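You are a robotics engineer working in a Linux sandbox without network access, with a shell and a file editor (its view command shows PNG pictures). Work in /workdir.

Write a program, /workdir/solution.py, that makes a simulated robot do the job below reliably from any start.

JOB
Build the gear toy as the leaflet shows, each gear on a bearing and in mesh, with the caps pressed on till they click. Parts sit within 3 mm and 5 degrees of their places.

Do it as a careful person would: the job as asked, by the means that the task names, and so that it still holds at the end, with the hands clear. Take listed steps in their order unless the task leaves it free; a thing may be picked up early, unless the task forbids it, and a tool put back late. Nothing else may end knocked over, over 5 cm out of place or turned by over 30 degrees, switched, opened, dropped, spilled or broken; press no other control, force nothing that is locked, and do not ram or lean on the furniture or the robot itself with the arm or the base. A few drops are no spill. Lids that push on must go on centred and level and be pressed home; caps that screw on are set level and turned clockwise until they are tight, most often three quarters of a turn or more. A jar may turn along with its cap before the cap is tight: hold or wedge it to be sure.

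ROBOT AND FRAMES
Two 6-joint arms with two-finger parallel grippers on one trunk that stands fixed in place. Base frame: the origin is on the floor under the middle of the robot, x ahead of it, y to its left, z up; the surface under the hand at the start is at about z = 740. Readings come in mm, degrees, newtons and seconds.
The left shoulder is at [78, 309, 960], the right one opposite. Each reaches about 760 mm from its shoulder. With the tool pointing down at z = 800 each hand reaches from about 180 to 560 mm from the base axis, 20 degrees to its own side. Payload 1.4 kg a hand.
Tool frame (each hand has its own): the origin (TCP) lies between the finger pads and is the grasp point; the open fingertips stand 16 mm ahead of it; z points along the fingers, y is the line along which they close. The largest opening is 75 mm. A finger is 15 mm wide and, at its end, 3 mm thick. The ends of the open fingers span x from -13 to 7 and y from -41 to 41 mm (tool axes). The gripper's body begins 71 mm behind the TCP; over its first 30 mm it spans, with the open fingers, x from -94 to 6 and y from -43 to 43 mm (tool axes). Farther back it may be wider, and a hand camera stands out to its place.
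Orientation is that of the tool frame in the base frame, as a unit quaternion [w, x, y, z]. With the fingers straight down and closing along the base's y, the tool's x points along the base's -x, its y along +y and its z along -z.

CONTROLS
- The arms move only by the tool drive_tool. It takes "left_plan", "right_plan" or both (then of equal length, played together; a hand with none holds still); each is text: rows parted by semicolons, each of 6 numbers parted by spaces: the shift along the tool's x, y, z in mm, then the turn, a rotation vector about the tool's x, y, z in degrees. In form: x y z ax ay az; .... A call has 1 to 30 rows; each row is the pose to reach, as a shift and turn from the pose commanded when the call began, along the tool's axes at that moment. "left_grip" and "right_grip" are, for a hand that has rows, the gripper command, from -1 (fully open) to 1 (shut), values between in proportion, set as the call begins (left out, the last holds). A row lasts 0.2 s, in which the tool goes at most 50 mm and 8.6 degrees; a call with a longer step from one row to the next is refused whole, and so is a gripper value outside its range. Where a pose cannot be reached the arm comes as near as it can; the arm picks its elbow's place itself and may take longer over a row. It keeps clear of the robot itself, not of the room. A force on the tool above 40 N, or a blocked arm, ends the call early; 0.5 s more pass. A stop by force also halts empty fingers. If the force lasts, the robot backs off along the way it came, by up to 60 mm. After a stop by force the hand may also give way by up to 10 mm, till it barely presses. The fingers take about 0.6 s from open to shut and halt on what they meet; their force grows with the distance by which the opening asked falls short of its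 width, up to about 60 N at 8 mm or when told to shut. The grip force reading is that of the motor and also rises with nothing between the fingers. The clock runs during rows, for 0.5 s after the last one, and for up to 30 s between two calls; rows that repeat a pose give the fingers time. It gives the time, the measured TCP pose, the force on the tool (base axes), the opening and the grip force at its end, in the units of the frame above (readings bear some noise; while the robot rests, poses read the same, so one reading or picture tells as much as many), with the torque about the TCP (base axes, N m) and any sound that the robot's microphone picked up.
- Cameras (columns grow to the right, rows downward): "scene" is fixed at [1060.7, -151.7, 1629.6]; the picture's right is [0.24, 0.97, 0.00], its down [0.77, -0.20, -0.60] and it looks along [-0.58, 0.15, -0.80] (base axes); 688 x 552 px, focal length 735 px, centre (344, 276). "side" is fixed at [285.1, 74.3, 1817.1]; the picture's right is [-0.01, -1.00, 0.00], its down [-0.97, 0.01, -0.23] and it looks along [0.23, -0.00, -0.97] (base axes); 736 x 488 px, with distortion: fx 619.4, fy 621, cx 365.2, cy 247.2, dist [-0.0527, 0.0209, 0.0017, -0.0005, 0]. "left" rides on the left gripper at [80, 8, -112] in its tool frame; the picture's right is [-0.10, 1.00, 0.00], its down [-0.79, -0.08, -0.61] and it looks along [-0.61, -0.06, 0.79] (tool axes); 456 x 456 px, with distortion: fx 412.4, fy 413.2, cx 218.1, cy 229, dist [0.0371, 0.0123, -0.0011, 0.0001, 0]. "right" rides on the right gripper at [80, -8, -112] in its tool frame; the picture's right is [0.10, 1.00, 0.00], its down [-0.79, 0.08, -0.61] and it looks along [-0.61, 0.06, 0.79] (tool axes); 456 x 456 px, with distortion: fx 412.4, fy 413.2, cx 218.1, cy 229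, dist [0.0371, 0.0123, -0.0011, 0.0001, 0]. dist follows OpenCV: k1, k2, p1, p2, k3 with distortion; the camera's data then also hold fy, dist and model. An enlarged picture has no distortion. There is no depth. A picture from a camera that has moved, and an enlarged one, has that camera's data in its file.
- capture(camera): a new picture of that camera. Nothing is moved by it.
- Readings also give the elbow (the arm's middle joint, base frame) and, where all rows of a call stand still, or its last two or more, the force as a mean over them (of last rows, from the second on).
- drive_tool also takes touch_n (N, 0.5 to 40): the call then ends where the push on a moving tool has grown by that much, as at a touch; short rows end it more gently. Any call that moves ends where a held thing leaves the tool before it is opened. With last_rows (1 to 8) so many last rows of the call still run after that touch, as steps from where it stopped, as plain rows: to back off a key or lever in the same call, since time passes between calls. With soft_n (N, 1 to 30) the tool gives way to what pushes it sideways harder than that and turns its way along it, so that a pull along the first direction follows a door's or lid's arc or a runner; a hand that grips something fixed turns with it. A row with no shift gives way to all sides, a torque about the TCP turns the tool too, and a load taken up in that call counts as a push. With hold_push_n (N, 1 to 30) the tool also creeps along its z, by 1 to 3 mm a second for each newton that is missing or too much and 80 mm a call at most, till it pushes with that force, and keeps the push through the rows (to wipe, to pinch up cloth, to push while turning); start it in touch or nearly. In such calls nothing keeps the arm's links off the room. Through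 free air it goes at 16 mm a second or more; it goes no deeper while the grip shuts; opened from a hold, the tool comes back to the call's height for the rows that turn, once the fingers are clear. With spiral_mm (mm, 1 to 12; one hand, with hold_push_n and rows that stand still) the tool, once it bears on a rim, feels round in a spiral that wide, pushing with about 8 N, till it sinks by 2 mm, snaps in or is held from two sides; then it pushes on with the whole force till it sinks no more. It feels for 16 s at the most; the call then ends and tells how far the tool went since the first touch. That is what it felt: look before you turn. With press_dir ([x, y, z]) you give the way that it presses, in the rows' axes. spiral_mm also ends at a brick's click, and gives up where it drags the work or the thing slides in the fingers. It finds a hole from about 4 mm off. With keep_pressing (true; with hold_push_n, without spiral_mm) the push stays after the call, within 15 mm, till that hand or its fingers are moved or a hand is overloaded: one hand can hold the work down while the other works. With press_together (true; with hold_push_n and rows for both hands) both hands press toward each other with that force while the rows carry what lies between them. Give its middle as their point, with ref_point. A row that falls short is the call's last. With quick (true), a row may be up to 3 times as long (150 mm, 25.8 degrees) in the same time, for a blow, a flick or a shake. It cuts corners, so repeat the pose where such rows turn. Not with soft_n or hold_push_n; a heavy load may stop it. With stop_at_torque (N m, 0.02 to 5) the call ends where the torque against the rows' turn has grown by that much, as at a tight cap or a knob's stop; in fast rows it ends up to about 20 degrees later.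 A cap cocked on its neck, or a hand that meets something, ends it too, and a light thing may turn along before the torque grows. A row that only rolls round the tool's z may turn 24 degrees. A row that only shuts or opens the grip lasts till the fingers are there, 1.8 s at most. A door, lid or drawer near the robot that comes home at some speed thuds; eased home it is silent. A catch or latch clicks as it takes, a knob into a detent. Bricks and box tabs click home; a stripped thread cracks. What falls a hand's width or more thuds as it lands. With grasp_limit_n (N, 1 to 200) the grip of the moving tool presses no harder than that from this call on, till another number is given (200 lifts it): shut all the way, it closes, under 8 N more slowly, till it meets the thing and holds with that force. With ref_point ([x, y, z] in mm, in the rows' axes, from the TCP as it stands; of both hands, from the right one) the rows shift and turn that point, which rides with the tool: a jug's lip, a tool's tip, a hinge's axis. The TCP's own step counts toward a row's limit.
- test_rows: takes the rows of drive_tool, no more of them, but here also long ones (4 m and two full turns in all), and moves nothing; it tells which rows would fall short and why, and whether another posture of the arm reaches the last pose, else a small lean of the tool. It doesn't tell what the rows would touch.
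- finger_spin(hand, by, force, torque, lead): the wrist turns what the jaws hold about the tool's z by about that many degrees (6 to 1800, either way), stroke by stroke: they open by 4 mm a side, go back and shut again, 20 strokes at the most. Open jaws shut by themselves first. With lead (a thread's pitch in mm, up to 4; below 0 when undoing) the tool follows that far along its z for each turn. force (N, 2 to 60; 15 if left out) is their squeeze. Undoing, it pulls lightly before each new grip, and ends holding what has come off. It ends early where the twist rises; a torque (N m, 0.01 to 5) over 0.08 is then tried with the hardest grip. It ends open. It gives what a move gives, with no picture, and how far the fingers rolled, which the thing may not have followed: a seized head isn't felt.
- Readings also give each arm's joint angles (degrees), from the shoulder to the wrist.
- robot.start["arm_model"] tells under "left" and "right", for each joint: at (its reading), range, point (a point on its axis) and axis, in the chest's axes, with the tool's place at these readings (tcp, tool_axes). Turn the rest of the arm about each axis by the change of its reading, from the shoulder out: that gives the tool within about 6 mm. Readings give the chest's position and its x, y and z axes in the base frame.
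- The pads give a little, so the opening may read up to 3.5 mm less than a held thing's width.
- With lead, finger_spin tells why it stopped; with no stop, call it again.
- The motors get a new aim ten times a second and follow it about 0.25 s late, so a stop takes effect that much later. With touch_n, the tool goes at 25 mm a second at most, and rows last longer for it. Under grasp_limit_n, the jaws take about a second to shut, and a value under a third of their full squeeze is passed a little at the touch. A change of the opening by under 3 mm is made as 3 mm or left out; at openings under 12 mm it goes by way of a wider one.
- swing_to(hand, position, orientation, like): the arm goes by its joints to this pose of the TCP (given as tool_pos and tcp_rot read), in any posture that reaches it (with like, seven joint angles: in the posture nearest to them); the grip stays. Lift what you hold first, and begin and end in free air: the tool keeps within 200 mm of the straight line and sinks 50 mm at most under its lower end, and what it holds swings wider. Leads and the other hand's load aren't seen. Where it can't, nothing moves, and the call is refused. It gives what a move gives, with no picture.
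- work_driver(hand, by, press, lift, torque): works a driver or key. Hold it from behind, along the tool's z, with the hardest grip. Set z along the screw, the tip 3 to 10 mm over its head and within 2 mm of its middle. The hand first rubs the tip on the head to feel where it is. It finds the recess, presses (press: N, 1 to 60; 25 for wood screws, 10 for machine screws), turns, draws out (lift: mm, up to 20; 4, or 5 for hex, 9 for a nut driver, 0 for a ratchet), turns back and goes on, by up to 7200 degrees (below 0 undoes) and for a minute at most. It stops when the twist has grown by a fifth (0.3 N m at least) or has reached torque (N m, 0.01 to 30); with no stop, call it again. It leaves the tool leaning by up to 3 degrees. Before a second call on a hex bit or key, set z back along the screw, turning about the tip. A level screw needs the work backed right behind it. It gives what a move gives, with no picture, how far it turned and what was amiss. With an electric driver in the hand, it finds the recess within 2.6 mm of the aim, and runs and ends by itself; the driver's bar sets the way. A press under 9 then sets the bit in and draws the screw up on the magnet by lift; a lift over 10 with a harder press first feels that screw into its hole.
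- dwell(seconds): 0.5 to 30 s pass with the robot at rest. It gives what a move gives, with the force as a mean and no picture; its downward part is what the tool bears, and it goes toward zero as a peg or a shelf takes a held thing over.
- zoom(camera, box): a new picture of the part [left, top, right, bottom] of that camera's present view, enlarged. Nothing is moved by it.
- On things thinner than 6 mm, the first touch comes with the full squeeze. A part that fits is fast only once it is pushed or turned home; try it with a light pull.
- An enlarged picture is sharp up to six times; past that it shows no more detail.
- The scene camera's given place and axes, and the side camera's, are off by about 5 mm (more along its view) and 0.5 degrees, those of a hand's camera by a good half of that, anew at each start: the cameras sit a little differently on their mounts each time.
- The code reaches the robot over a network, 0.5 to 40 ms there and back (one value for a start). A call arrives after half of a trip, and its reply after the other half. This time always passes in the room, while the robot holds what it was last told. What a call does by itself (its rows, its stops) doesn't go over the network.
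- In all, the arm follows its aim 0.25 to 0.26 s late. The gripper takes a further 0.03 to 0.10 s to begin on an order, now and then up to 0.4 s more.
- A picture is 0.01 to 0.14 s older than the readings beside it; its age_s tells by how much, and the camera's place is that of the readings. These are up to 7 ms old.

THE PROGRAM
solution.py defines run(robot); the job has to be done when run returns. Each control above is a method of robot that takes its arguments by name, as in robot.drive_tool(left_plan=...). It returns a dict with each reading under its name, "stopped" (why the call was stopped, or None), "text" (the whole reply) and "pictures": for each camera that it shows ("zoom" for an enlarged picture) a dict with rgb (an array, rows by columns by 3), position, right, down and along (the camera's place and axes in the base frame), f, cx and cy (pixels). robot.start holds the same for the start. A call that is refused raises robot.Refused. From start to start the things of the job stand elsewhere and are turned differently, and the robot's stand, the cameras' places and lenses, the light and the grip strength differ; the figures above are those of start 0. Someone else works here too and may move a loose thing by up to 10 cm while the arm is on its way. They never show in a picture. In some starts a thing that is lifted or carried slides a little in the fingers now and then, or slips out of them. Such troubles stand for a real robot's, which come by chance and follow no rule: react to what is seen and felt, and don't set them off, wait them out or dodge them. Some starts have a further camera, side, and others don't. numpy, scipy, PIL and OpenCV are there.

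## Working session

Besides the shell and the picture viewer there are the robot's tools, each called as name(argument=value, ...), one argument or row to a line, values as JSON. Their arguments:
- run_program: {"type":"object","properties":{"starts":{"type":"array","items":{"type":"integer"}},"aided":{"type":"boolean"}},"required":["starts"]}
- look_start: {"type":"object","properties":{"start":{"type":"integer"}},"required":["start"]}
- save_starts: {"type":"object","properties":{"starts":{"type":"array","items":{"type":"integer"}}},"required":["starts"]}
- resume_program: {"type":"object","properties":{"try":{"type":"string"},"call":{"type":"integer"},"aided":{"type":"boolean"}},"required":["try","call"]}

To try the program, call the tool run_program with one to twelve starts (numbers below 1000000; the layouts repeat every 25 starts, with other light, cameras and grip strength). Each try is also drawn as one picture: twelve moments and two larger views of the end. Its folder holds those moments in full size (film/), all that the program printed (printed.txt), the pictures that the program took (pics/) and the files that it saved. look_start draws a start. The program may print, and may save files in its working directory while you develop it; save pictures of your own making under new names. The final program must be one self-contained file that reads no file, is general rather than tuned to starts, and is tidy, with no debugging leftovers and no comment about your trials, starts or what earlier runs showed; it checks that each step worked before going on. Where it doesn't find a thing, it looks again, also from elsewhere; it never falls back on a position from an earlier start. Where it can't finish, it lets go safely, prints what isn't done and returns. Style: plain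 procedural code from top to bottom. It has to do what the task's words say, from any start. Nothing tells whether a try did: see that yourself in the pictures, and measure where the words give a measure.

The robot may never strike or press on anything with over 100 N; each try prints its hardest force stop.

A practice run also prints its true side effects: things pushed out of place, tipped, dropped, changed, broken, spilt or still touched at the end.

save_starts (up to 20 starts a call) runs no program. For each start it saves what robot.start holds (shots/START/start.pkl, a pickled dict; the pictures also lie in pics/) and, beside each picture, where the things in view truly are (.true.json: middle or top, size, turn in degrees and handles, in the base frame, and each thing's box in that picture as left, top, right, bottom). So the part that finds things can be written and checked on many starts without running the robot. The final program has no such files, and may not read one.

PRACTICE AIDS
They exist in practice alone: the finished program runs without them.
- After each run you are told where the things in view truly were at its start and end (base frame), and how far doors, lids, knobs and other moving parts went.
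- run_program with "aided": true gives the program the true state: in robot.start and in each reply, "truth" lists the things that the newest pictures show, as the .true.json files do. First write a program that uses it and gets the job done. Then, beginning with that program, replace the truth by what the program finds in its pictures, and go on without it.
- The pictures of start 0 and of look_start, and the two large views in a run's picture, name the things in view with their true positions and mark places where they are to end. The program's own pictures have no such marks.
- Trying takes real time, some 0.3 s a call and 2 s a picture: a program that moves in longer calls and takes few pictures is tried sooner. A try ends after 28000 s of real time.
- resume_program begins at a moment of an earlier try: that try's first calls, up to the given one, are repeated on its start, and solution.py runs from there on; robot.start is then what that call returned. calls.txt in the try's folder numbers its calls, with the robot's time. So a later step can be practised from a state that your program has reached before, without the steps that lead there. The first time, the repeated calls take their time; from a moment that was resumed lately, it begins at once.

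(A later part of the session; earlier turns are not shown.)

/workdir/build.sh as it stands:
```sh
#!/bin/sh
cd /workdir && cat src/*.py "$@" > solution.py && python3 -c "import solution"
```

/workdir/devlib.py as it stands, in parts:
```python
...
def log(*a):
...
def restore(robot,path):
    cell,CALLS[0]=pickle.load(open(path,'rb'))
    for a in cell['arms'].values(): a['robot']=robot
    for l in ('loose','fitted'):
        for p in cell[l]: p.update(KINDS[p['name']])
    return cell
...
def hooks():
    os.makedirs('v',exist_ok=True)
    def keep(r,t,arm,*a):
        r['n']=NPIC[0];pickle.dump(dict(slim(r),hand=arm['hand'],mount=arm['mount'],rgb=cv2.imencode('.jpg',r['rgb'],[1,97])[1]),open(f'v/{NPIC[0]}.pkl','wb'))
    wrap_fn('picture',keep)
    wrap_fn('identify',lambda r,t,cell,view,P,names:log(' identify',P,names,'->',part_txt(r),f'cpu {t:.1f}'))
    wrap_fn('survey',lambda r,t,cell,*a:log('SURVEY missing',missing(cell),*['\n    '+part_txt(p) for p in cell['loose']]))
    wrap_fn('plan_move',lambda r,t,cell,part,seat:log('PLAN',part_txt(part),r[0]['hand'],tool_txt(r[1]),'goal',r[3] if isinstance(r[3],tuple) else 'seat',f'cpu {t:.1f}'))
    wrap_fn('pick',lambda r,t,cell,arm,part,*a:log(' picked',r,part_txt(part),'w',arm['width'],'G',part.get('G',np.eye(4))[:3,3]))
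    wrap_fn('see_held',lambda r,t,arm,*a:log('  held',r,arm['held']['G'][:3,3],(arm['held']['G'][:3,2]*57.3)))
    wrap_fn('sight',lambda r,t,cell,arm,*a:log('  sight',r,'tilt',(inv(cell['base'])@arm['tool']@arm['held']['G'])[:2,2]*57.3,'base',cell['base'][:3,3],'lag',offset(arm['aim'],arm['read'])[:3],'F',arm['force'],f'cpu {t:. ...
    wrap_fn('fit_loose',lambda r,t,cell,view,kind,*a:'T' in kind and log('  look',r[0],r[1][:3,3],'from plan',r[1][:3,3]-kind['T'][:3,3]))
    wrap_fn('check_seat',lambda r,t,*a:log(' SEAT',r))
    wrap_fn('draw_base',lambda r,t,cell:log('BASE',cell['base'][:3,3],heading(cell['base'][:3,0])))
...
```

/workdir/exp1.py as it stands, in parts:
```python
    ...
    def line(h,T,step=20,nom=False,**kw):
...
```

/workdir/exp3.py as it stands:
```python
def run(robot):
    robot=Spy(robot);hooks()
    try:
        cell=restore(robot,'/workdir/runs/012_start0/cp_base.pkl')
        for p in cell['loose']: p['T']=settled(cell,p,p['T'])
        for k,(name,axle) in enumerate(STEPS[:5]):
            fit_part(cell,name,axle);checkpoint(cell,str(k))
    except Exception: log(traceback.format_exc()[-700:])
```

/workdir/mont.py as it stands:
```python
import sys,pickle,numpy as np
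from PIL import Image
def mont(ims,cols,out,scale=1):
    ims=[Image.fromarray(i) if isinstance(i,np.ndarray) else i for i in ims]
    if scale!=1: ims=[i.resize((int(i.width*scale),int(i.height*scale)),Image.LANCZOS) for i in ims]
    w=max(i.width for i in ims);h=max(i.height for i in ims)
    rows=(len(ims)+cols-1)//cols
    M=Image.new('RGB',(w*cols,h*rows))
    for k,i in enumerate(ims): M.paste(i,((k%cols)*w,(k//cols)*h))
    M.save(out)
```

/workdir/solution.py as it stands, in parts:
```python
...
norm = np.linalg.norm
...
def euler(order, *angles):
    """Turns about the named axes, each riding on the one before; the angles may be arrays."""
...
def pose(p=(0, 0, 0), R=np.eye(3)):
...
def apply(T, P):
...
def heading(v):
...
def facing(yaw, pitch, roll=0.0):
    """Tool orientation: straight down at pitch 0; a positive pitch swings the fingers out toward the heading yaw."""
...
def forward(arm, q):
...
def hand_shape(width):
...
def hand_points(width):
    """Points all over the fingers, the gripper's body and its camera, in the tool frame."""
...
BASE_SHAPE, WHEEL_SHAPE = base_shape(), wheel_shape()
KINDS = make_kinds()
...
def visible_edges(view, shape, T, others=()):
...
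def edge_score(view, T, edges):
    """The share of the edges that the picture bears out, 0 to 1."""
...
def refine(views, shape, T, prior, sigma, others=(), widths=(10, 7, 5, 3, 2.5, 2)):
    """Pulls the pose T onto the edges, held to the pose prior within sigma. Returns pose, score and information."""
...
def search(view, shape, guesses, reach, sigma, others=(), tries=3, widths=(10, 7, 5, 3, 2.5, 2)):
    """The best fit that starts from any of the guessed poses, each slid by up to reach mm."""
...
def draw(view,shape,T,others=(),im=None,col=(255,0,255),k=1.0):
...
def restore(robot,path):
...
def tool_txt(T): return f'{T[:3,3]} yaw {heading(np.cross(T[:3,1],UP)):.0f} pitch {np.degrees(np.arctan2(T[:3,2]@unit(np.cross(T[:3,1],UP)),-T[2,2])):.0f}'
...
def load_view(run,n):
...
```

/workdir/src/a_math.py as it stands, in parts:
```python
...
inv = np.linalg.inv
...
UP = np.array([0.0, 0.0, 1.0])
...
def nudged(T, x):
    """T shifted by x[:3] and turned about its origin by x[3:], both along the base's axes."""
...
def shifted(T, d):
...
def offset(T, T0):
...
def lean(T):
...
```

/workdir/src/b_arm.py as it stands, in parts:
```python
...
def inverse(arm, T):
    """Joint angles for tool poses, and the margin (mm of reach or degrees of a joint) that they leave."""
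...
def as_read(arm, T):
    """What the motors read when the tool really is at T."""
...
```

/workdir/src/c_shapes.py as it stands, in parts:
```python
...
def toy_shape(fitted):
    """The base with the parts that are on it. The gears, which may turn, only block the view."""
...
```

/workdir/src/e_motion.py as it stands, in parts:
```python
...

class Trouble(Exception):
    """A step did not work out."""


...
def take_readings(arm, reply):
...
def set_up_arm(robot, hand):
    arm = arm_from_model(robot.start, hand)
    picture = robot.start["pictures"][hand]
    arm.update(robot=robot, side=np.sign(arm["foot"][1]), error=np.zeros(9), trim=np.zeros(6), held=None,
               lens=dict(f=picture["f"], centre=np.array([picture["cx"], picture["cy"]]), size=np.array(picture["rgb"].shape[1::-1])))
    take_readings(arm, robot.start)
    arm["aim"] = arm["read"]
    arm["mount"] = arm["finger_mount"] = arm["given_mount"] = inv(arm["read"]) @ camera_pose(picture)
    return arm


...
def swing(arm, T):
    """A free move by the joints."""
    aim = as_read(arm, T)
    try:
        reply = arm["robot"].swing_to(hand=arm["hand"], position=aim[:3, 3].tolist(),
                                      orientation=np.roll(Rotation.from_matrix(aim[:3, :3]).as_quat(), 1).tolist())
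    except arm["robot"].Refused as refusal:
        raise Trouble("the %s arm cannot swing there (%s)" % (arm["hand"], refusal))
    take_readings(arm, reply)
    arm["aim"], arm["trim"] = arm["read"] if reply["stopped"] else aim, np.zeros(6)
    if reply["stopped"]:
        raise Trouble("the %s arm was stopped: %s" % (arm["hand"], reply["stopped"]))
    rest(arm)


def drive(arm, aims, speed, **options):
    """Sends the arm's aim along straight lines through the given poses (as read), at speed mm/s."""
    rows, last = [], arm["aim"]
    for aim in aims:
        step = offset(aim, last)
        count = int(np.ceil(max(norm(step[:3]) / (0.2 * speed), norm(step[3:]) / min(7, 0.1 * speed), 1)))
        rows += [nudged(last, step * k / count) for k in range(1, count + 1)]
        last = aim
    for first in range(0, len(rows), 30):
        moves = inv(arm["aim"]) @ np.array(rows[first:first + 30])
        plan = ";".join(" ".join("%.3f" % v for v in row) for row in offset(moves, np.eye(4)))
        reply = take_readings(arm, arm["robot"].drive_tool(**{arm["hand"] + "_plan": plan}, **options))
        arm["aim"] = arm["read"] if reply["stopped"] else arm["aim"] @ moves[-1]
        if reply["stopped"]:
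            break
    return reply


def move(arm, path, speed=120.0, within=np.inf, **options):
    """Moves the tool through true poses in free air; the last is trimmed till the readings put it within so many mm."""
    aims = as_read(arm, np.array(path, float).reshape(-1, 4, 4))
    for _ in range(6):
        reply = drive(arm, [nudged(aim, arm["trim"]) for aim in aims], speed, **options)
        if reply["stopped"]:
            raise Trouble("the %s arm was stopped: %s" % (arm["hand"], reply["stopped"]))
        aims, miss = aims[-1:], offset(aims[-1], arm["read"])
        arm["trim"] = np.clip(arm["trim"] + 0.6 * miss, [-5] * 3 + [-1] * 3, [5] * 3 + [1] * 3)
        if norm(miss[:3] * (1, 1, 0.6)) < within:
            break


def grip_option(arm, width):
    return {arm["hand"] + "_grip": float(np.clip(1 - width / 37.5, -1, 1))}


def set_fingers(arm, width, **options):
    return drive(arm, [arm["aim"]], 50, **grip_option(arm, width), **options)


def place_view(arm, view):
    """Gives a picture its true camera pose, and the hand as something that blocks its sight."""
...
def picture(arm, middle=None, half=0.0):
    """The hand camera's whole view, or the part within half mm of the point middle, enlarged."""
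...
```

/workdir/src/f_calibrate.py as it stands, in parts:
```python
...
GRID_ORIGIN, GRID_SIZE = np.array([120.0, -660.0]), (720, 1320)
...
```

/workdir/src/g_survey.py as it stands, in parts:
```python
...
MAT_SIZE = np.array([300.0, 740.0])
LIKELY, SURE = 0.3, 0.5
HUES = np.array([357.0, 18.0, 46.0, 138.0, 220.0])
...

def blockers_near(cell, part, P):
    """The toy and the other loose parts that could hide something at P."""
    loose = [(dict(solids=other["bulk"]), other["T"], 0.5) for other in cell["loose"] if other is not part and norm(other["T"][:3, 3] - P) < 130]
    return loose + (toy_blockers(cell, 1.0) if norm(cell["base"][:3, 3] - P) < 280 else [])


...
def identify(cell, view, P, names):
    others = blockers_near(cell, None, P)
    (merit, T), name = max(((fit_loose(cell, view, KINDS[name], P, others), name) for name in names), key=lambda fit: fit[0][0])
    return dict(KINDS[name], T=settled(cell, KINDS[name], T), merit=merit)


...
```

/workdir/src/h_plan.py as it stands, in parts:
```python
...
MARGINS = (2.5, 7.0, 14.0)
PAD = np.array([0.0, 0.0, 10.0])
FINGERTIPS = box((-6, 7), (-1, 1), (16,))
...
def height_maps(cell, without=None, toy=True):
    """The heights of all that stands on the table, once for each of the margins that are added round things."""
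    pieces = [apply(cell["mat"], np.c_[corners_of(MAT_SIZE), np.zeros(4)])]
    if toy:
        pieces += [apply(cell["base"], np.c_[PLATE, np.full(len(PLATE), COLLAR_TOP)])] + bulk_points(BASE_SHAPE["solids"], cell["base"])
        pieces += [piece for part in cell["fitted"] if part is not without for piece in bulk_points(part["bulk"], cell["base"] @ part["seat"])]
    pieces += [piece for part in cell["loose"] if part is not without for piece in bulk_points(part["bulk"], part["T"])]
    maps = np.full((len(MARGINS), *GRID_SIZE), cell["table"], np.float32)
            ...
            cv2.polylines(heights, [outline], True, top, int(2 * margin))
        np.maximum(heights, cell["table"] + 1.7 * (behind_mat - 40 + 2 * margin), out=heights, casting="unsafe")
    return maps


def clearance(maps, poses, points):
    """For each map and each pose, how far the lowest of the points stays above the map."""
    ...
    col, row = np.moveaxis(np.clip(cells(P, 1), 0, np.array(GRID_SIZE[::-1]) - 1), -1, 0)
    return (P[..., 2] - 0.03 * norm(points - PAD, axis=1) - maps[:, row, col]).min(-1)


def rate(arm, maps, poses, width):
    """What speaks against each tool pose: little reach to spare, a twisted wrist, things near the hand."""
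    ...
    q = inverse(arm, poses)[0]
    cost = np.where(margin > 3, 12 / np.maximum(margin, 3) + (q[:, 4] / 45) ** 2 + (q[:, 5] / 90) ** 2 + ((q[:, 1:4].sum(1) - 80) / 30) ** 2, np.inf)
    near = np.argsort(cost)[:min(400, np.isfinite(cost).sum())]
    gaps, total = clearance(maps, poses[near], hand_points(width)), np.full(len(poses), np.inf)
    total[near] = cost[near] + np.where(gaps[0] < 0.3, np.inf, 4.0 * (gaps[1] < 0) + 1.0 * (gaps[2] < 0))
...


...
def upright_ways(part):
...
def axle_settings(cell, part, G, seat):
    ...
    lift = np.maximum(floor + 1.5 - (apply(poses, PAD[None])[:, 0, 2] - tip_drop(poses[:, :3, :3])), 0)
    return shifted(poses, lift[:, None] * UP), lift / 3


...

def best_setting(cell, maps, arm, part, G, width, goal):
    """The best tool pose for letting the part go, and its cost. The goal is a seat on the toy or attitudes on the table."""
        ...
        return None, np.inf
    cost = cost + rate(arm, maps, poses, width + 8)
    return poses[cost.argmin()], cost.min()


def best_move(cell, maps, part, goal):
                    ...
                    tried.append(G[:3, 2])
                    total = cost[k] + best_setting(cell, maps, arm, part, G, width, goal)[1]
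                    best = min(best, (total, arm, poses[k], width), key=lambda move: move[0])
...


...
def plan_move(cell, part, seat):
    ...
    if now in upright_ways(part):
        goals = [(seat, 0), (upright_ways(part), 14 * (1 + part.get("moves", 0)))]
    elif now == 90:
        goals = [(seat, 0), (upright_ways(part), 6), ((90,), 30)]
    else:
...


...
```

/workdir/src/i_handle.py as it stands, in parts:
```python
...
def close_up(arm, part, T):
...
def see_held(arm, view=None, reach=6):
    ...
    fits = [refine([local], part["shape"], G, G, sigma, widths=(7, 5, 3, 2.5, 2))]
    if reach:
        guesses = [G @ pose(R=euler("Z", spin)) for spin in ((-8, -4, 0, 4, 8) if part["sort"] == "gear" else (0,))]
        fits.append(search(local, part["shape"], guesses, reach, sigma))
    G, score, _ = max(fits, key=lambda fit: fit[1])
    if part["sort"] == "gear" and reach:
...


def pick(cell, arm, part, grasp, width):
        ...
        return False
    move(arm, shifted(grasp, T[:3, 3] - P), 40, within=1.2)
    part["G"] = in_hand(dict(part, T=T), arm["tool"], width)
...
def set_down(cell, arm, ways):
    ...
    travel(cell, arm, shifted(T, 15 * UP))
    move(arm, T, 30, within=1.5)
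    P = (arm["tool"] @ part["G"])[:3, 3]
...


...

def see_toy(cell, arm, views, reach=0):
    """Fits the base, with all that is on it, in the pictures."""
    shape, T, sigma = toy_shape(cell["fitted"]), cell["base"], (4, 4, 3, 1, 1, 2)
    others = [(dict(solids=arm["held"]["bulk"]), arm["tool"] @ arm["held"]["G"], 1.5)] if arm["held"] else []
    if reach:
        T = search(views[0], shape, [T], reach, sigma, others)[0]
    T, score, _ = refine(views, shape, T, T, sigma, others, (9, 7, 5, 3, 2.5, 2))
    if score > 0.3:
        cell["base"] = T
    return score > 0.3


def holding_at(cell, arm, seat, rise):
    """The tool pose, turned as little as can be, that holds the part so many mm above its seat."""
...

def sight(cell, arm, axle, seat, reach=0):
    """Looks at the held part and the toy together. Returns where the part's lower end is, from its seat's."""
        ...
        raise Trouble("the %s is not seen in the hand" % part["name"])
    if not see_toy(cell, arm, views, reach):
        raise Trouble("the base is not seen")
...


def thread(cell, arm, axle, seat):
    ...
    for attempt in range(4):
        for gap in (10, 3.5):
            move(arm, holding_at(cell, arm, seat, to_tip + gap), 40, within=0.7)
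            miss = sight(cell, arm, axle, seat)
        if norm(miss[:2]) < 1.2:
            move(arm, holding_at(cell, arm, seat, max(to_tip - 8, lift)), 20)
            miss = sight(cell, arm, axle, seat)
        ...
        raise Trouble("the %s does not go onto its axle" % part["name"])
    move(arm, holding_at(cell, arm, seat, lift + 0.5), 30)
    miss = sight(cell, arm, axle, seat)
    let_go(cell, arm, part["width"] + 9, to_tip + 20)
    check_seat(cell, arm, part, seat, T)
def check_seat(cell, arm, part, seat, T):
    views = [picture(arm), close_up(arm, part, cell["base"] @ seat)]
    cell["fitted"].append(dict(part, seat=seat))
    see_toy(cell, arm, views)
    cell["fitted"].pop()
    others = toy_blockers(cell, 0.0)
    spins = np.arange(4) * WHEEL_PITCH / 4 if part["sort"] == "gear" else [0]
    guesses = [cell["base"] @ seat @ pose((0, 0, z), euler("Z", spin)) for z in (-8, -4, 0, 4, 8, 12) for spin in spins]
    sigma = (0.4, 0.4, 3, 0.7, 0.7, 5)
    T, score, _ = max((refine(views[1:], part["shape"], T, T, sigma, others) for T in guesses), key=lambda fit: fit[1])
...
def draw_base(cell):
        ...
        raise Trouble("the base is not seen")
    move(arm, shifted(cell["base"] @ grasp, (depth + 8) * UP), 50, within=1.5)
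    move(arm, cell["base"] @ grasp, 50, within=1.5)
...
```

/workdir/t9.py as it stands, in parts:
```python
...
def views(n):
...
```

```bash
cd /workdir && cat > t19.py <<'EOF'
from solution import *
import re
np.set_printoptions(precision=2,suppress=True,linewidth=190)
cell,out=pickle.load(open('runs/014_start0/body.pkl','rb'));a=cell['arms']['right']
print(out[5][1][:500])
HP=hand_points(75)
for rows,txt in out:
    m=re.findall(r"row (\d+): the arm would meet",txt)
    T=rows[int(m[0])-1] if m else rows[-1]
    P=apply(T,HP);k=P[:,0].argmin();w=T[:3,3]-T[:3,:3]@a['tip']
    if m or P[k,0]<170: print('HIT' if m else 'ok ',tool_txt(T),'min pt',P[k].round(),'wrist',w.round())
data=pickle.load(open('runs/014_start0/play.pkl','rb'))
for D in data:
    A=np.array([d[0] for d in D]);Q=np.array([d[1] for d in D])
    res=[]
    for j in range(6):
        def f(x): return np.clip(Q[:-1,j],A[1:,j]-x[0]-abs(x[1]),A[1:,j]-x[0]+abs(x[1]))-Q[1:,j]
        r=least_squares(f,[0,.1],loss='soft_l1',f_scale=.03);res.append((r.x[0],abs(r.x[1]),np.std(f(r.x)),np.std(A[:,j]-Q[:,j])))
    print(np.array(res).T)
import matplotlib;matplotlib.use('Agg');import matplotlib.pyplot as plt
fig,ax=plt.subplots(2,6,figsize=(18,6))
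for i,D in enumerate(data):
    A=np.array([d[0] for d in D]);Q=np.array([d[1] for d in D])
    for j in range(6): ax[i,j].scatter(A[1:,j]-Q[:-1,j],A[1:,j]-Q[1:,j],s=10,c=[d[2] for d in D[1:]]);ax[i,j].set_xlim(-2,2);ax[i,j].grid()
plt.tight_layout();plt.savefig('m1.png',dpi=80)
EOF
python3 t19.py
```

```text
right hand would fall short: row 22, 23 (row 22: the arm would meet the robot's body; short by 8.0 mm and 0.0 degrees; no clear posture reaches the last pose from here; it does with the tool turned by [-18.0, 23.0, 9.0] degrees about the base axes)
ok  [ 210. -330.  765.] yaw 0 pitch 0 min pt [ 110. -352.  900.] wrist [ 254. -330.  931.]
HIT [ 300. -330.  765.] yaw 0 pitch 25 min pt [ 152. -352.  845.] wrist [ 270. -330.  934.]
ok  [ 330. -330.  765.] yaw 0 pitch 50 min pt [ 162. -352.  775.] wrist [ 231. -330.  906.]
HIT [ 270. -330.  765.] yaw 40 pitch 25 min pt [ 143. -408.  845.] wrist [ 247. -350.  934.]
HIT [ 255. -330.  765.] yaw 40 pitch 50 min pt [ 112. -421.  775.] wrist [ 179. -394.  906.]
HIT [ 225. -330.  765.] yaw 80 pitch 25 min pt [ 159. -348.  810.] wrist [ 220. -360.  934.]
HIT [ 255. -330.  765.] yaw 130 pitch -35 min pt [ 138. -287.  754.] wrist [ 171. -229.  876.]
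HIT [ 210. -330.  860.] yaw 0 pitch 0 min pt [ 110. -352.  995.] wrist [ 254. -330. 1026.]
HIT [ 240. -330.  860.] yaw 0 pitch 25 min pt [  92. -352.  940.] wrist [ 210. -330. 1029.]
HIT [ 255. -330.  860.] yaw 0 pitch 50 min pt [  87. -352.  870.] wrist [ 156. -330. 1001.]
ok  [ 210. -330.  860.] yaw 40 pitch 25 min pt [  83. -408.  940.] wrist [ 187. -350. 1029.]
ok  [ 210. -330.  860.] yaw 40 pitch 50 min pt [  67. -421.  870.] wrist [ 134. -394. 1001.]
ok  [ 210. -330.  860.] yaw 80 pitch 25 min pt [ 144. -348.  905.] wrist [ 205. -360. 1029.]
HIT [ 270. -330.  860.] yaw 130 pitch -35 min pt [ 153. -287.  849.] wrist [ 186. -229.  971.]
ok  [ 210. -100.  765.] yaw 0 pitch 0 min pt [ 110. -122.  900.] wrist [ 254. -100.  931.]
HIT [ 300. -100.  765.] yaw 0 pitch 25 min pt [ 152. -122.  845.] wrist [ 270. -100.  934.]
HIT [ 300. -100.  765.] yaw 0 pitch 50 min pt [ 132. -122.  775.] wrist [ 201. -100.  906.]
HIT [ 270. -100.  765.] yaw 40 pitch 25 min pt [ 143. -178.  845.] wrist [ 247. -120.  934.]
HIT [ 255. -100.  765.] yaw 40 pitch 50 min pt [ 112. -191.  775.] wrist [ 179. -164.  906.]
HIT [ 225. -100.  765.] yaw 80 pitch 25 min pt [ 159. -118.  810.] wrist [ 220. -130.  934.]
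HIT [ 225. -100.  765.] yaw 80 pitch 50 min pt [ 156. -134.  794.] wrist [ 208. -198.  906.]
HIT [ 255. -100.  765.] yaw 130 pitch -35 min pt [138. -57. 754.] wrist [171.   1. 876.]
ok  [ 210. -100.  860.] yaw 0 pitch 0 min pt [ 110. -122.  995.] wrist [ 254. -100. 1026.]
ok  [ 210. -100.  860.] yaw 0 pitch 25 min pt [  62. -122.  940.] wrist [ 180. -100. 1029.]
ok  [ 210. -100.  860.] yaw 0 pitch 50 min pt [  42. -122.  870.] wrist [ 111. -100. 1001.]
ok  [ 210. -100.  860.] yaw 40 pitch 25 min pt [  83. -178.  940.] wrist [ 187. -120. 1029.]
HIT [ 210. -100.  860.] yaw 40 pitch 50 min pt [  67. -191.  870.] wrist [ 134. -164. 1001.]
ok  [ 210. -100.  860.] yaw 80 pitch 25 min pt [ 144. -118.  905.] wrist [ 205. -130. 1029.]
ok  [ 210. -100.  860.] yaw 80 pitch 50 min pt [ 141. -134.  889.] wrist [ 193. -198. 1001.]
HIT [ 270. -100.  860.] yaw 130 pitch -35 min pt [153. -57. 849.] wrist [186.   1. 971.]
ok  [210.  40. 765.] yaw 0 pitch 0 min pt [110.  18. 900.] wrist [254.  40. 931.]
HIT [300.  40. 765.] yaw 0 pitch 25 min pt [152.  18. 845.] wrist [270.  40. 934.]
HIT [300.  40. 765.] yaw 0 pitch 50 min pt [132.  18. 775.] wrist [201.  40. 906.]
HIT [270.  40. 765.] yaw 40 pitch 25 min pt [143. -38. 845.] wrist [247.  20. 934.]
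HIT [255.  40. 765.] yaw 40 pitch 50 min pt [112. -51. 775.] wrist [179. -24. 906.]
HIT [225.  40. 765.] yaw 80 pitch 25 min pt [159.  22. 810.] wrist [220.  10. 934.]
HIT [225.  40. 765.] yaw 80 pitch 50 min pt [156.   6. 794.] wrist [208. -58. 906.]
HIT [255.  40. 765.] yaw 130 pitch -35 min pt [138.  83. 754.] wrist [171. 141. 876.]
ok  [210.  40. 860.] yaw 0 pitch 0 min pt [110.  18. 995.] wrist [ 254.   40. 1026.]
ok  [210.  40. 860.] yaw 0 pitch 25 min pt [ 62.  18. 940.] wrist [ 180.   40. 1029.]
ok  [210.  40. 860.] yaw 0 pitch 50 min pt [ 42.  18. 870.] wrist [ 111.   40. 1001.]
ok  [210.  40. 860.] yaw 40 pitch 25 min pt [ 83. -38. 940.] wrist [ 187.   20. 1029.]
ok  [210.  40. 860.] yaw 40 pitch 50 min pt [ 67. -51. 870.] wrist [ 134.  -24. 1001.]
ok  [210.  40. 860.] yaw 80 pitch 25 min pt [144.  22. 905.] wrist [ 205.   10. 1029.]
ok  [210.  40. 860.] yaw 80 pitch 50 min pt [141.   6. 889.] wrist [ 193.  -58. 1001.]
HIT [270.  40. 860.] yaw 130 pitch -35 min pt [153.  83. 849.] wrist [186. 141. 971.]
[[-0.02 -0.    0.06 -0.12 -0.03  0.  ]
 [ 0.05  0.25  0.36  0.41  0.31  0.39]
 [ 0.08  0.2   0.42  0.32  0.14  0.13]
 [ 0.1   0.31  0.51  0.45  0.27  0.31]]
[[-0.01 -0.04 -0.07  0.06  0.04  0.03]
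 [ 0.07  0.23  0.21  0.37  0.31  0.26]
 [ 0.11  0.13  0.19  0.27  0.14  0.15]
 [ 0.13  0.22  0.26  0.39  0.29  0.28]]Traceback (most recent call last):
  File "/workdir/t19.py", line 20, in <module>
    import matplotlib;matplotlib.use('Agg');import matplotlib.pyplot as plt
    ^^^^^^^^^^^^^^^^^
ModuleNotFoundError: No module named 'matplotlib'
```

```bash
cd /workdir && cat > t20.py <<'EOF'
import pickle,numpy as np,cv2
data=pickle.load(open('runs/014_start0/play.pkl','rb'))
im=np.full((480,1560,3),255,np.uint8)
for i,D in enumerate(data):
    A=np.array([d[0] for d in D]);Q=np.array([d[1] for d in D])
    for j in range(6):
        o=np.array([130+260*j,120+240*i])
        for g in range(-2,3): cv2.line(im,(o[0]+g*50,o[1]-110),(o[0]+g*50,o[1]+110),(220,220,220));cv2.line(im,(o[0]-125,o[1]+g*50),(o[0]+125,o[1]+g*50),(220,220,220))
        for x,y,d in zip(A[1:,j]-Q[:-1,j],A[1:,j]-Q[1:,j],D[1:]):
            cv2.circle(im,(int(o[0]+np.clip(x,-2.4,2.4)*50),int(o[1]-np.clip(y,-1.15,1.15)*100)),2,{20:(255,0,0),40:(0,150,0),100:(0,0,255)}[d[2]],-1)
cv2.imwrite('m1.png',im)
EOF
python3 t20.py
```

```text
(no output)
```

View /workdir/m1.png

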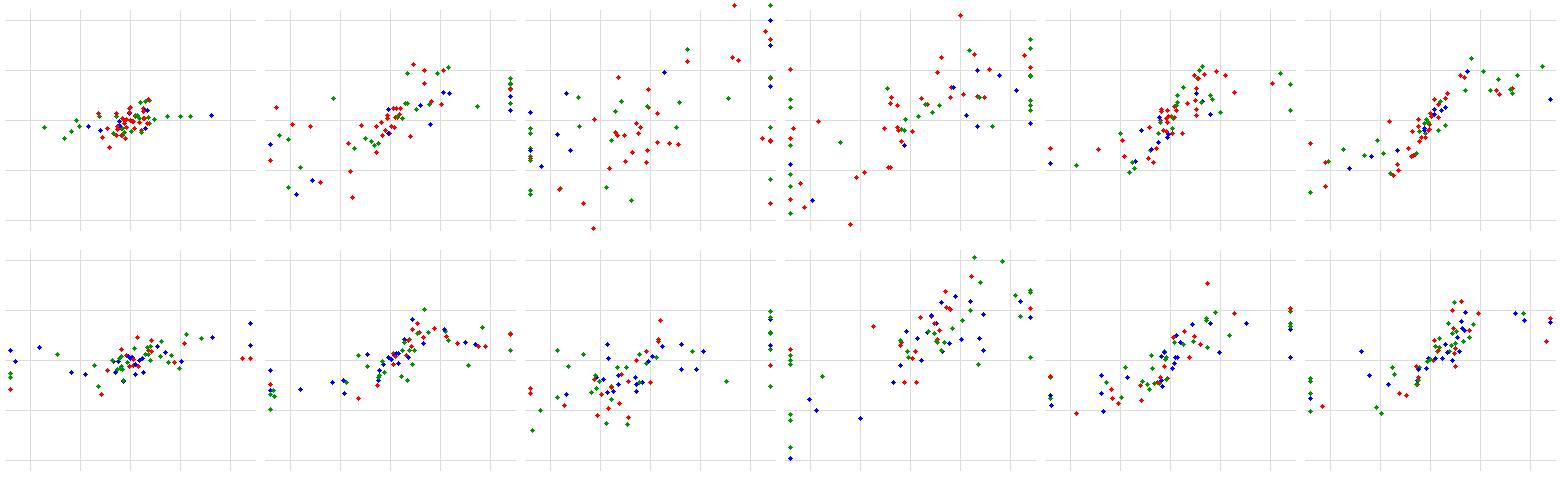

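```bash
cd /workdir && cat > t19.py <<'EOF'
from solution import *
np.set_printoptions(precision=2,suppress=True,linewidth=190)
cell,out=pickle.load(open('runs/014_start0/body.pkl','rb'))
data=pickle.load(open('runs/014_start0/play.pkl','rb'))
for D,h in zip(data,('right','left')):
    a=cell['arms'][h]
    A=np.array([d[0] for d in D]);Q=np.array([d[1] for d in D]);P=lambda q:forward(a,q)[:,:3,3]
    d=np.array([0.05,0.24,0.28,0.38,0.31,0.32])
    print(h,'none',np.std(P(A)-P(Q),0),'mean',np.mean(P(A)-P(Q),0))
    print('persist',np.std(P(A[1:]-A[:-1]+Q[:-1])-P(Q[1:]),0))
    pred=np.clip(Q[:-1],A[1:]-d,A[1:]+d);e=P(pred)-P(Q[1:]);print('play',np.std(e,0),'autocorr',[np.corrcoef(e[1:,k],e[:-1,k])[0,1].round(2) for k in range(3)])
    # hidden state version
    q=Q[0];pp=[]
    for k in range(1,len(A)): q=np.clip(q,A[k]-d,A[k]+d);pp.append(q)
    e=P(np.array(pp))-P(Q[1:]);print('hidden play',np.std(e,0),'autocorr',[np.corrcoef(e[1:,k],e[:-1,k])[0,1].round(2) for k in range(3)])
    step=norm(P(A[1:])-P(A[:-1]),axis=1)
    for lo,hi in((0,1.5),(1.5,4),(4,10),(10,99)):
        m=(step>lo)&(step<=hi);print('  ',lo,hi,m.sum(),'hidden',np.sqrt((e[m]**2).mean(0)),'none',np.sqrt(((P(A[1:])-P(Q[1:]))[m]**2).mean(0)),'persist',np.sqrt(((P(A[1:]-A[:-1]+Q[:-1])-P(Q[1:]))[m]**2).mean(0)))
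EOF
python3 t19.py
```

```text
right none [0.94 0.76 1.05] mean [ 0.11 -0.06  0.09]
persist [1.13 0.91 1.31]
play [0.75 0.71 0.82] autocorr [np.float64(0.22), np.float64(0.28), np.float64(0.26)]
hidden play [0.83 0.65 0.99] autocorr [np.float64(0.32), np.float64(0.38), np.float64(0.35)]
   0 1.5 12 hidden [0.92 0.77 0.85] none [0.91 0.61 1.01] persist [1.18 0.69 1.13]
   1.5 4 28 hidden [0.74 0.68 0.84] none [0.79 0.71 0.94] persist [0.94 0.79 1.21]
   4 10 20 hidden [0.76 0.59 1.27] none [0.87 0.77 1.11] persist [1.37 1.06 1.16]
   10 99 10 hidden [1.21 0.62 0.98] none [1.45 0.97 1.27] persist [1.03 1.09 1.93]
left none [0.94 0.82 1.12] mean [-0.07  0.08  0.17]
persist [1.08 0.96 1.03]
play [0.98 0.69 0.85] autocorr [np.float64(0.09), np.float64(0.11), np.float64(-0.22)]
hidden play [1.12 0.7  0.82] autocorr [np.float64(0.34), np.float64(0.25), np.float64(0.14)]
   0 1.5 8 hidden [0.58 0.79 0.93] none [0.99 0.66 0.88] persist [0.59 0.62 0.43]
   1.5 4 25 hidden [0.97 0.54 0.7 ] none [0.77 0.72 1.12] persist [0.83 0.77 0.75]
   4 10 20 hidden [1.22 0.65 0.9 ] none [0.95 0.79 1.23] persist [0.94 0.98 1.22]
   10 99 17 hidden [1.35 0.89 1.23] none [1.13 1.05 1.13] persist [1.62 1.28 1.28]
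```

```bash
cd /workdir && python3 - <<'EOF'
s=open('src/e_motion.py').read()
i,j=s.index('def drive('),s.index('def grip_option')
s=s[:i]+'''def drive(arm, aims, speed, **options):
    """Sends the arm's aim along straight lines through the given poses (as read), at speed mm/s."""
    rows, last = [], arm["aim"]
    for aim in aims:
        step = offset(aim, last)
        count = int(np.ceil(max(norm(step[:3]) / (0.2 * speed), norm(step[3:]) / np.clip(0.1 * speed, 2, 7), 1)))
        rows += [nudged(last, step * k / count) for k in range(1, count + 1)]
        last = aim
    for first in range(0, len(rows), 30):
        moves = inv(arm["aim"]) @ np.array(rows[first:first + 30])
        plan = ";".join(" ".join("%.3f" % v for v in row) for row in offset(moves, np.eye(4)))
        reply = take_readings(arm, arm["robot"].drive_tool(**{arm["hand"] + "_plan": plan}, **options))
        if reply["stopped"] or "out of reach" in reply["text"]:
            arm["aim"] = arm["read"]
            break
        arm["aim"] = arm["aim"] @ moves[-1]
    return reply


def aim_for(arm, T):
    """The aim with which the tool comes to rest at the true pose T, allowing for the joints' friction and sag."""
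    q, now = inverse(arm, as_read(arm, T))[0], inverse(arm, arm["read"])[0]
    return shifted(forward(arm, q + DEAD_BAND * np.clip((q - now) / 0.25, -1, 1)), arm["trim"])


def move(arm, path, speed=120.0, within=12.0, **options):
    """Moves the tool through true poses in free air, and on toward the last till it is within so many mm."""
    *path, T = np.array(path, float).reshape(-1, 4, 4)
    for _ in range(4):
        reply = drive(arm, [shifted(as_read(arm, step), arm["trim"]) for step in path] + [aim_for(arm, T)], speed, **options)
        path, miss = [], (T - arm["tool"])[:3, 3]
        if reply["stopped"] or norm(miss) > 25:
            break
        if norm(miss * (1, 1, 0.6)) < within:
            return
        arm["trim"] = np.clip(arm["trim"] + miss * (0.7 if norm(miss) > 3 else 0.25), -15, 15)
    if reply["stopped"] or norm(miss) > max(within, 5):
        arm["trim"] = np.zeros(3)
        raise Trouble("the %s arm did not get where it was sent (%s)" % (arm["hand"], reply["stopped"] or "%.0f mm short" % norm(miss)))


'''+s[j:]
s=s.replace('trim=np.zeros(6)','trim=np.zeros(3)').replace('''arm["aim"], arm["trim"] = arm["read"] if reply["stopped"] else aim, np.zeros(6)''','''arm["aim"] = arm["read"] if reply["stopped"] else aim''')
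s=s.replace('class Trouble','DEAD_BAND = np.array([0.05, 0.22, 0.25, 0.35, 0.3, 0.3])\n\n\nclass Trouble')
open('src/e_motion.py','w').write(s)

s=open('src/h_plan.py').read()
s=s.replace('''        np.maximum(heights, cell["table"] + 1.7 * (behind_mat - 40 + 2 * margin), out=heights, casting="unsafe")
''','''        np.maximum(heights, cell["table"] + 1.7 * (behind_mat - 40 + 2 * margin), out=heights, casting="unsafe")
        for edge, top in TRUNK:
            heights[:int(edge + margin - GRID_ORIGIN[0])] = top
''').replace('PAD = np.array','TRUNK = ((185.0, 890.0), (135.0, 1040.0))\nPAD = np.array')
s=s.replace('''def clearance(maps, poses, points):''','''def clearance(maps, poses, points, wobble=0.03):''').replace('0.03 * norm(points - PAD','wobble * norm(points - PAD')
s=s.replace('''def rate(arm, maps, poses, width):''','''def rate(arm, maps, poses, width, spare=0.0):''').replace('''np.where(margin > 3, 12 / np.maximum(margin, 3)''','''np.where(margin > 3 + spare, 12 / np.maximum(margin, 3)''')
s=s.replace('''clearance(maps, poses[near], hand_points(width)), np.full''','''clearance(maps, poses[near], hand_points(width), 0.03 + 0.008 * spare), np.full''')
s=s.replace('''    return shifted(poses, lift[:, None] * UP), lift / 3
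''','''    return shifted(poses, lift[:, None] * UP), lift / 3 + ((170 - lean(poses)) / 15) ** 2
''')
s=s.replace('def best_setting(cell, maps, arm, part, G, width, goal):','def best_setting(cell, maps, arm, part, G, width, goal, spare=0.0):').replace('rate(arm, maps, poses, width + 8)','rate(arm, maps, poses, width + 8, spare)').replace('best_setting(cell, maps, arm, part, G, width, goal)[1]','best_setting(cell, maps, arm, part, G, width, goal, 4.0)[1]')
s=s.replace('(upright_ways(part), 14 * (1 + part.get("moves", 0)))','(upright_ways(part), 4 + 12 * part.get("moves", 0))').replace('(upright_ways(part), 6), ((90,), 30)','(upright_ways(part), 2), ((90,), 30)')
open('src/h_plan.py','w').write(s)

s=open('src/g_survey.py').read()
s=s.replace('''def blockers_near(cell, part, P):
    """The toy and the other loose parts that could hide something at P."""
    loose = [(dict(solids=other["bulk"]), other["T"], 0.5) for other in cell["loose"] if other is not part and norm(other["T"][:3, 3] - P) < 130]
''','''def blockers_near(cell, P):
    """The toy and the loose parts that could hide something at P."""
    loose = [(dict(solids=other["bulk"]), other["T"], 0.5) for other in cell["loose"] if other["radius"] + 6 < norm((other["T"][:3, 3] - P)[:2]) < 130]
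''').replace('blockers_near(cell, None, P)','blockers_near(cell, P)').replace('LIKELY, SURE = 0.3, 0.5','LIKELY, SURE = 0.4, 0.55')
open('src/g_survey.py','w').write(s)

s=open('src/i_handle.py').read()
s=s.replace('blockers_near(cell, part, P)','blockers_near(cell, P)')
s=s.replace('''move(arm, holding_at(cell, arm, seat, to_tip + gap), 40, within=0.7)''','''move(arm, holding_at(cell, arm, seat, to_tip + gap), 40, within=2.0)''').replace('for gap in (10, 3.5)','for gap in (9, 3)')
s=s.replace('40, within=1.2)','40, within=1.6)').replace('30, within=1.5)','30, within=2.0)').replace('50, within=1.5)','50, within=2.0)')
s=s.replace('''move(arm, holding_at(cell, arm, seat, max(to_tip - 8, lift)), 20)''','''drive(arm, [aim_for(arm, holding_at(cell, arm, seat, max(to_tip - 8, lift)))], 20)''')
s=s.replace('''move(arm, holding_at(cell, arm, seat, lift + 0.5), 30)''','''drive(arm, [aim_for(arm, holding_at(cell, arm, seat, lift + 0.5))], 30)''')
s=s.replace('part["width"] + 9, to_tip + 20)','part["width"] + 9, 24)')
s=s.replace('''    views = [picture(arm), close_up(arm, part, cell["base"] @ seat)]
    cell["fitted"].append(dict(part, seat=seat))
    see_toy(cell, arm, views)
    cell["fitted"].pop()
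''','''    views = [picture(arm), close_up(arm, part, cell["base"] @ seat)]
    see_toy(cell, arm, views, part=part, T=cell["base"] @ seat)
''').replace('''def see_toy(cell, arm, views, reach=0):''','''def see_toy(cell, arm, views, reach=0, part=None, T=None):''').replace('''    shape, T, sigma = toy_shape(cell["fitted"]), cell["base"], (4, 4, 3, 1, 1, 2)
    others = [(dict(solids=arm["held"]["bulk"]), arm["tool"] @ arm["held"]["G"], 1.5)] if arm["held"] else []
''','''    others = [(dict(solids=part["bulk"]), T, 1.5)] if part else []
    shape, T, sigma = toy_shape(cell["fitted"]), cell["base"], (4, 4, 3, 1, 1, 2)
''').replace('see_toy(cell, arm, views, reach):','see_toy(cell, arm, views, reach, part, arm["tool"] @ part["G"]):').replace('sigma = (0.4, 0.4, 3, 0.7, 0.7, 5)','sigma = (0.8, 0.8, 3, 1, 1, 5)')
open('src/i_handle.py','w').write(s)
EOF
sed -i 's/STEPS\[:5\]/STEPS[:14]/' exp3.py && ./build.sh devlib.py exp3.py
cat > lg.sh <<'EOF'
#!/bin/sh
# lg.sh RUN [pattern-to-drop]
grep -v '^    [a-z]* *[a-z]* \[' /workdir/runs/$1/log.txt | grep -Ev "${2:-held True}" | sed 's/ cpu [0-9.]*//; s/  */ /g; s/\[ /[/g' | cut -c1-${3:-150}
EOF
chmod +x lg.sh
```

```text
(no output)
```

resume_program(
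  try="012_start0",
  call=120,
)

```text
start 0: the program ran to its end; ended at 111 s after 0 calls; force stops 0; side effects: none; picture: runs/015_start0/film.png
truly, at the start (base frame, mm): gear toy base middle [560.0, -14.0, 798.0], turned 91.0 degrees; skate bearing middle [550.0, -160.0, 760.0], turned -90.0 degrees; double gear middle [569.0, 154.0, 762.0], turned 170.0 degrees; axle spacer middle [638.0, 36.0, 754.0], turned -97.0 degrees; skate bearing middle [538.0, -205.0, 760.0], turned -90.0 degrees; double gear middle [417.0, 180.0, 762.0], turned -9.0 degrees; axle spacer middle [679.0, -16.0, 760.0], turned -139.0 degrees; skate bearing middle [550.0, -250.0, 760.0], turned -90.0 degrees; double gear middle [540.0, 240.0, 762.0], turned -16.0 degrees; axle spacer middle [499.0, -339.0, 765.0], turned -53.0 degrees; skate bearing middle [538.0, -295.0, 760.0], turned -90.0 degrees; double gear middle [673.0, 305.0, 762.0], turned -134.0 degrees; axle spacer middle [682.0, -301.0, 771.0], turned 97.0 degrees; skate bearing middle [550.0, -340.0, 760.0], turned -90.0 degrees; crank gear middle [414.0, 289.0, 768.0], turned -106.0 degrees; axle cap middle [418.0, -144.0, 756.0], turned 6.0 degrees
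truly, at the end (base frame, mm): gear toy base middle [451.0, -12.0, 798.0], turned 71.0 degrees; skate bearing middle [550.0, -160.0, 760.0], turned -90.0 degrees; double gear middle [569.0, 154.0, 762.0], turned 170.0 degrees; axle spacer middle [638.0, 36.0, 754.0], turned -98.0 degrees; skate bearing middle [538.0, -205.0, 760.0], turned -90.0 degrees; double gear middle [417.0, 180.0, 762.0], turned -9.0 degrees; axle spacer middle [679.0, -16.0, 760.0], turned -140.0 degrees; skate bearing middle [550.0, -250.0, 760.0], turned -90.0 degrees; double gear middle [540.0, 240.0, 762.0], turned -16.0 degrees; axle spacer middle [499.0, -339.0, 765.0], turned -53.0 degrees; skate bearing middle [538.0, -295.0, 760.0], turned -90.0 degrees; double gear middle [673.0, 305.0, 762.0], turned -134.0 degrees; axle spacer middle [682.0, -301.0, 771.0], turned 97.0 degrees; skate bearing middle [550.0, -340.0, 760.0], turned -90.0 degrees; crank gear middle [414.0, 289.0, 768.0], turned -106.0 degrees; axle cap middle [418.0, -144.0, 756.0], turned 6.0 degrees
```

```bash
cd /workdir && ./lg.sh 015_start0 | tail -4; sed -i "s/for a in cell\['arms'\].values(): a\['robot'\]=robot/for a in cell['arms'].values(): a['robot']=robot;a['trim']=a['trim'][:3]*0/" devlib.py && ./build.sh devlib.py exp3.py && grep -c "trim'\]\[:3\]" solution.py
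```

```text
 return pose(T[..., :3, 3] + d, T[..., :3, :3])
 ~~~~~~~~~~~~~~^~~
ValueError: operands could not be broadcast together with shapes (3,) (6,) 

1
```

resume_program(
  try="012_start0",
  call=120,
)

```text
start 0: the program ran to its end; ended at 136 s after 29 calls; force stops 0; side effects: gears spacer1 is still touched; picture: runs/016_start0/film.png
truly, at the start (base frame, mm): gear toy base middle [560.0, -14.0, 798.0], turned 91.0 degrees; skate bearing middle [550.0, -160.0, 760.0], turned -90.0 degrees; double gear middle [569.0, 154.0, 762.0], turned 170.0 degrees; axle spacer middle [638.0, 36.0, 754.0], turned -97.0 degrees; skate bearing middle [538.0, -205.0, 760.0], turned -90.0 degrees; double gear middle [417.0, 180.0, 762.0], turned -9.0 degrees; axle spacer middle [679.0, -16.0, 760.0], turned -139.0 degrees; skate bearing middle [550.0, -250.0, 760.0], turned -90.0 degrees; double gear middle [540.0, 240.0, 762.0], turned -16.0 degrees; axle spacer middle [499.0, -339.0, 765.0], turned -53.0 degrees; skate bearing middle [538.0, -295.0, 760.0], turned -90.0 degrees; double gear middle [673.0, 305.0, 762.0], turned -134.0 degrees; axle spacer middle [682.0, -301.0, 771.0], turned 97.0 degrees; skate bearing middle [550.0, -340.0, 760.0], turned -90.0 degrees; crank gear middle [414.0, 289.0, 768.0], turned -106.0 degrees; axle cap middle [418.0, -144.0, 756.0], turned 6.0 degrees
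truly, at the end (base frame, mm): gear toy base middle [451.0, -12.0, 798.0], turned 71.0 degrees; skate bearing middle [550.0, -160.0, 760.0], turned -90.0 degrees; double gear middle [569.0, 154.0, 762.0], turned 170.0 degrees; axle spacer middle [431.0, -42.0, 823.0], turned -116.0 degrees; skate bearing middle [538.0, -205.0, 760.0], turned -90.0 degrees; double gear middle [417.0, 180.0, 762.0], turned -9.0 degrees; axle spacer middle [679.0, -16.0, 760.0], turned -140.0 degrees; skate bearing middle [550.0, -250.0, 760.0], turned -90.0 degrees; double gear middle [540.0, 240.0, 762.0], turned -16.0 degrees; axle spacer middle [499.0, -339.0, 765.0], turned -53.0 degrees; skate bearing middle [538.0, -295.0, 760.0], turned -90.0 degrees; double gear middle [673.0, 305.0, 762.0], turned -134.0 degrees; axle spacer middle [682.0, -301.0, 771.0], turned 97.0 degrees; skate bearing middle [550.0, -340.0, 760.0], turned -90.0 degrees; crank gear middle [414.0, 289.0, 768.0], turned -106.0 degrees; axle cap middle [418.0, -144.0, 756.0], turned 6.0 degrees
```

```bash
cd /workdir && ./lg.sh 016_start0 | tail -22
```

```text
[124 120s p1] look 0.93 [635.8 44.1 753.6] from plan [1.1 2. 0.7]
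[131 126s p3] picked True orange spacer [635.8 44.1 753. ] lean 1 m 0.92 w 15.0 G [1.9 0.1 12.1]
[136 131s p5] sight [1.9 1.4 69. ] tilt [-0.2 -0.1] base [447.8 -7.3 747.8] lag [0.3 -1.4 -3.6] F [-0.6 0.9 1.1]
[140 133s p7] sight [0.4 -1.5 57.7] tilt [-0. 0.2] base [447.8 -8.5 748.3] lag [0.5 -1. -0.9] F [0.5 -1.6 0.3]
[143 134s p9] sight [1. -1. 50.2] tilt [-0.1 -0.3] base [447.2 -7.7 748.1] lag [-1.1 -1.4 -1.1] F [-2.2 1.3 -0.3]
[146 135s p11] sight [1.1 0.6 55.3] tilt [-0.1 -0.4] base [448.2 -7.5 749.2] lag [-0.6 -1.6 1.9] F [0.2 -0.4 -0.8]
[149 136s p13] Traceback (most recent call last):
 File "solution.py", line 1516, in run
 fit_part(cell,name,axle);checkpoint(cell,str(k))
 ~~~~~~~~^^^^^^^^^^^^^^^^
 File "solution.py", line 1375, in fit_part
 thread(cell, arm, axle, seat)
 ~~~~~~^^^^^^^^^^^^^^^^^^^^^^^
 File "solution.py", line 1322, in thread
 miss = sight(cell, arm, axle, seat)
 File "solution.py", line 1490, in g
 t=time.process_time();r=f(*a,**k);after(r,time.process_time()-t,*a,**k);return r
 ~^^^^^^^^
 File "solution.py", line 1304, in sight
 raise Trouble("the base is not seen")
<run_path>.Trouble: the base is not seen
```

```bash
cd /workdir && cat > t21.py <<'EOF'
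import sys
from solution import *
from mont import mont
run='016_start0';cell=restore(None,'runs/012_start0/cp_base.pkl');cell['base']=pose((447.8,-7.6,748.4),euler('Z',71.99))
part=dict(KINDS['orange spacer']);ims=[]
for n in (10,12):
    V=[load_view(run,n),load_view(run,n+1)];local=dict(V[1],T=V[1]['mount'],blockers=[(hand_shape(V[1]['width']),np.eye(4),.5)])
    G0=pose((1.9,.1,12.1),facing(0,35).T);G,s,_=search(local,part['shape'],[G0],6,(2.5,1.5,2.5,3,4,3));others=[(dict(solids=part['bulk']),V[1]['tool']@G,1.5)]
    T,sc,info=search(V[0],BASE_SHAPE,[cell['base']],6,(4,4,3,1,1,2),others)
    T,sc,info=refine(V,BASE_SHAPE,T,T,(4,4,3,1,1,2),others,(9,7,5,3,2.5,2))
    print(s,T[:3,3],heading(T[:3,0]),sc,[(len(e:=visible_edges(v,BASE_SHAPE,T,others)),edge_score(v,T,e)) for v in V],np.sqrt(np.diag(inv(info)))*10,V[0]['rgb'].shape,V[1]['rgb'].shape)
    ims+=[draw(V[0],BASE_SHAPE,T,others,k=560/V[0]['rgb'].shape[0]),draw(local,part['shape'],G,im=draw(V[1],BASE_SHAPE,T,others,k=560/V[1]['rgb'].shape[0]),col=(0,255,0),k=560/V[1]['rgb'].shape[0])]
mont(ims[2:],2,'m1.png')
EOF
python3 t21.py
```

```text
0.7284877877050342 [448.2  -7.5 749.2] 72.0836038179411 0.6761510514985141 [(407, 0.7155834801055325), (379, 0.6338383552502334)] [0.8 0.7 0.7 0.3 0.4 0.4] (456, 456, 3) (456, 456, 3)
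0.6812187361675968 [447.   -7.6 748.1] 72.05704756754501 0.7251212852757551 [(405, 0.7188856562011205), (250, 0.735199412483328)] [0.7 0.7 0.7 0.3 0.4 0.3] (456, 456, 3) (456, 456, 3)
```

View /workdir/m1.png

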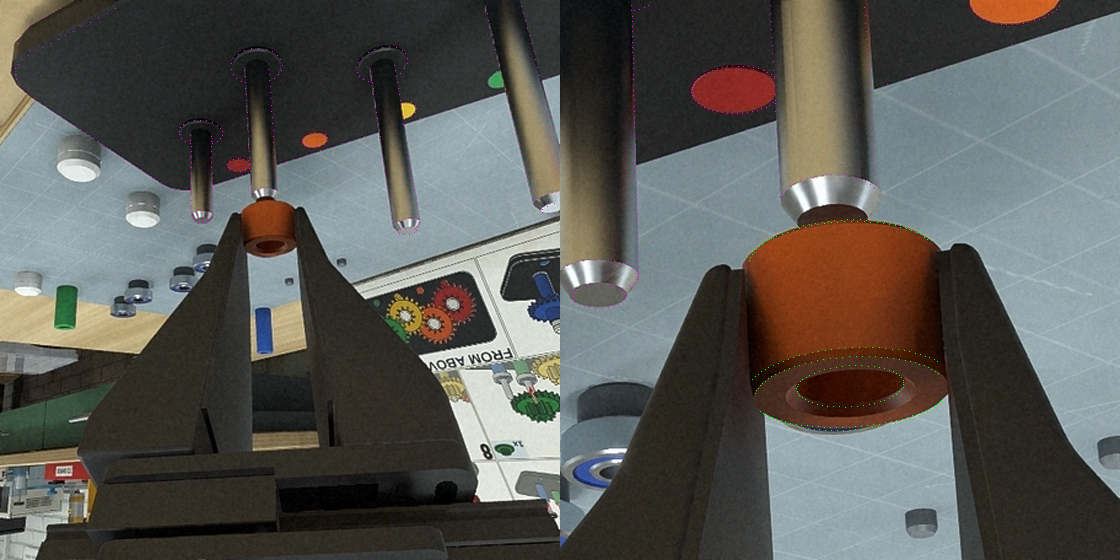

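```bash
cd /workdir && python3 - <<'EOF'
s=open('src/i_handle.py').read()
s=s.replace('''    if reach:
        T = search(views[0], shape, [T], reach, sigma, others)[0]
    T, score, _ = refine(views, shape, T, T, sigma, others, (9, 7, 5, 3, 2.5, 2))
''','''    T = search(views[0], shape, [T], reach, sigma, others, 2)[0]
    T, score, _ = refine(views, shape, T, T, sigma, others, (7, 5, 3, 2.5, 2))
''').replace('def see_toy(cell, arm, views, reach=0,','def see_toy(cell, arm, views, reach=5,').replace('def sight(cell, arm, axle, seat, reach=0)','def sight(cell, arm, axle, seat, reach=5)').replace('if score > 0.3:\n        cell["base"] = T\n    return score > 0.3','if score > 0.4:\n        cell["base"] = T\n    return score > 0.4')
open('src/i_handle.py','w').write(s)
s=open('devlib.py').read()
s+='''
def trace():
    e=sys.exc_info();return 'EXC '+repr(e[1])+' at '+' > '.join(f'{f.name}:{f.lineno}' for f in traceback.extract_tb(e[2]) if f.name!='g')
'''
s=s.replace("'base',cell['base'][:3,3],'lag',offset(arm['aim'],arm['read'])[:3],'F',arm['force'],","'lag',offset(arm['aim'],arm['read'])[:3],")
open('devlib.py','w').write(s)
EOF
sed -i 's/log(traceback.format_exc()\[-700:\])/log(trace())/' exp3.py && ./build.sh devlib.py exp3.py
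```

```text
(no output)
```

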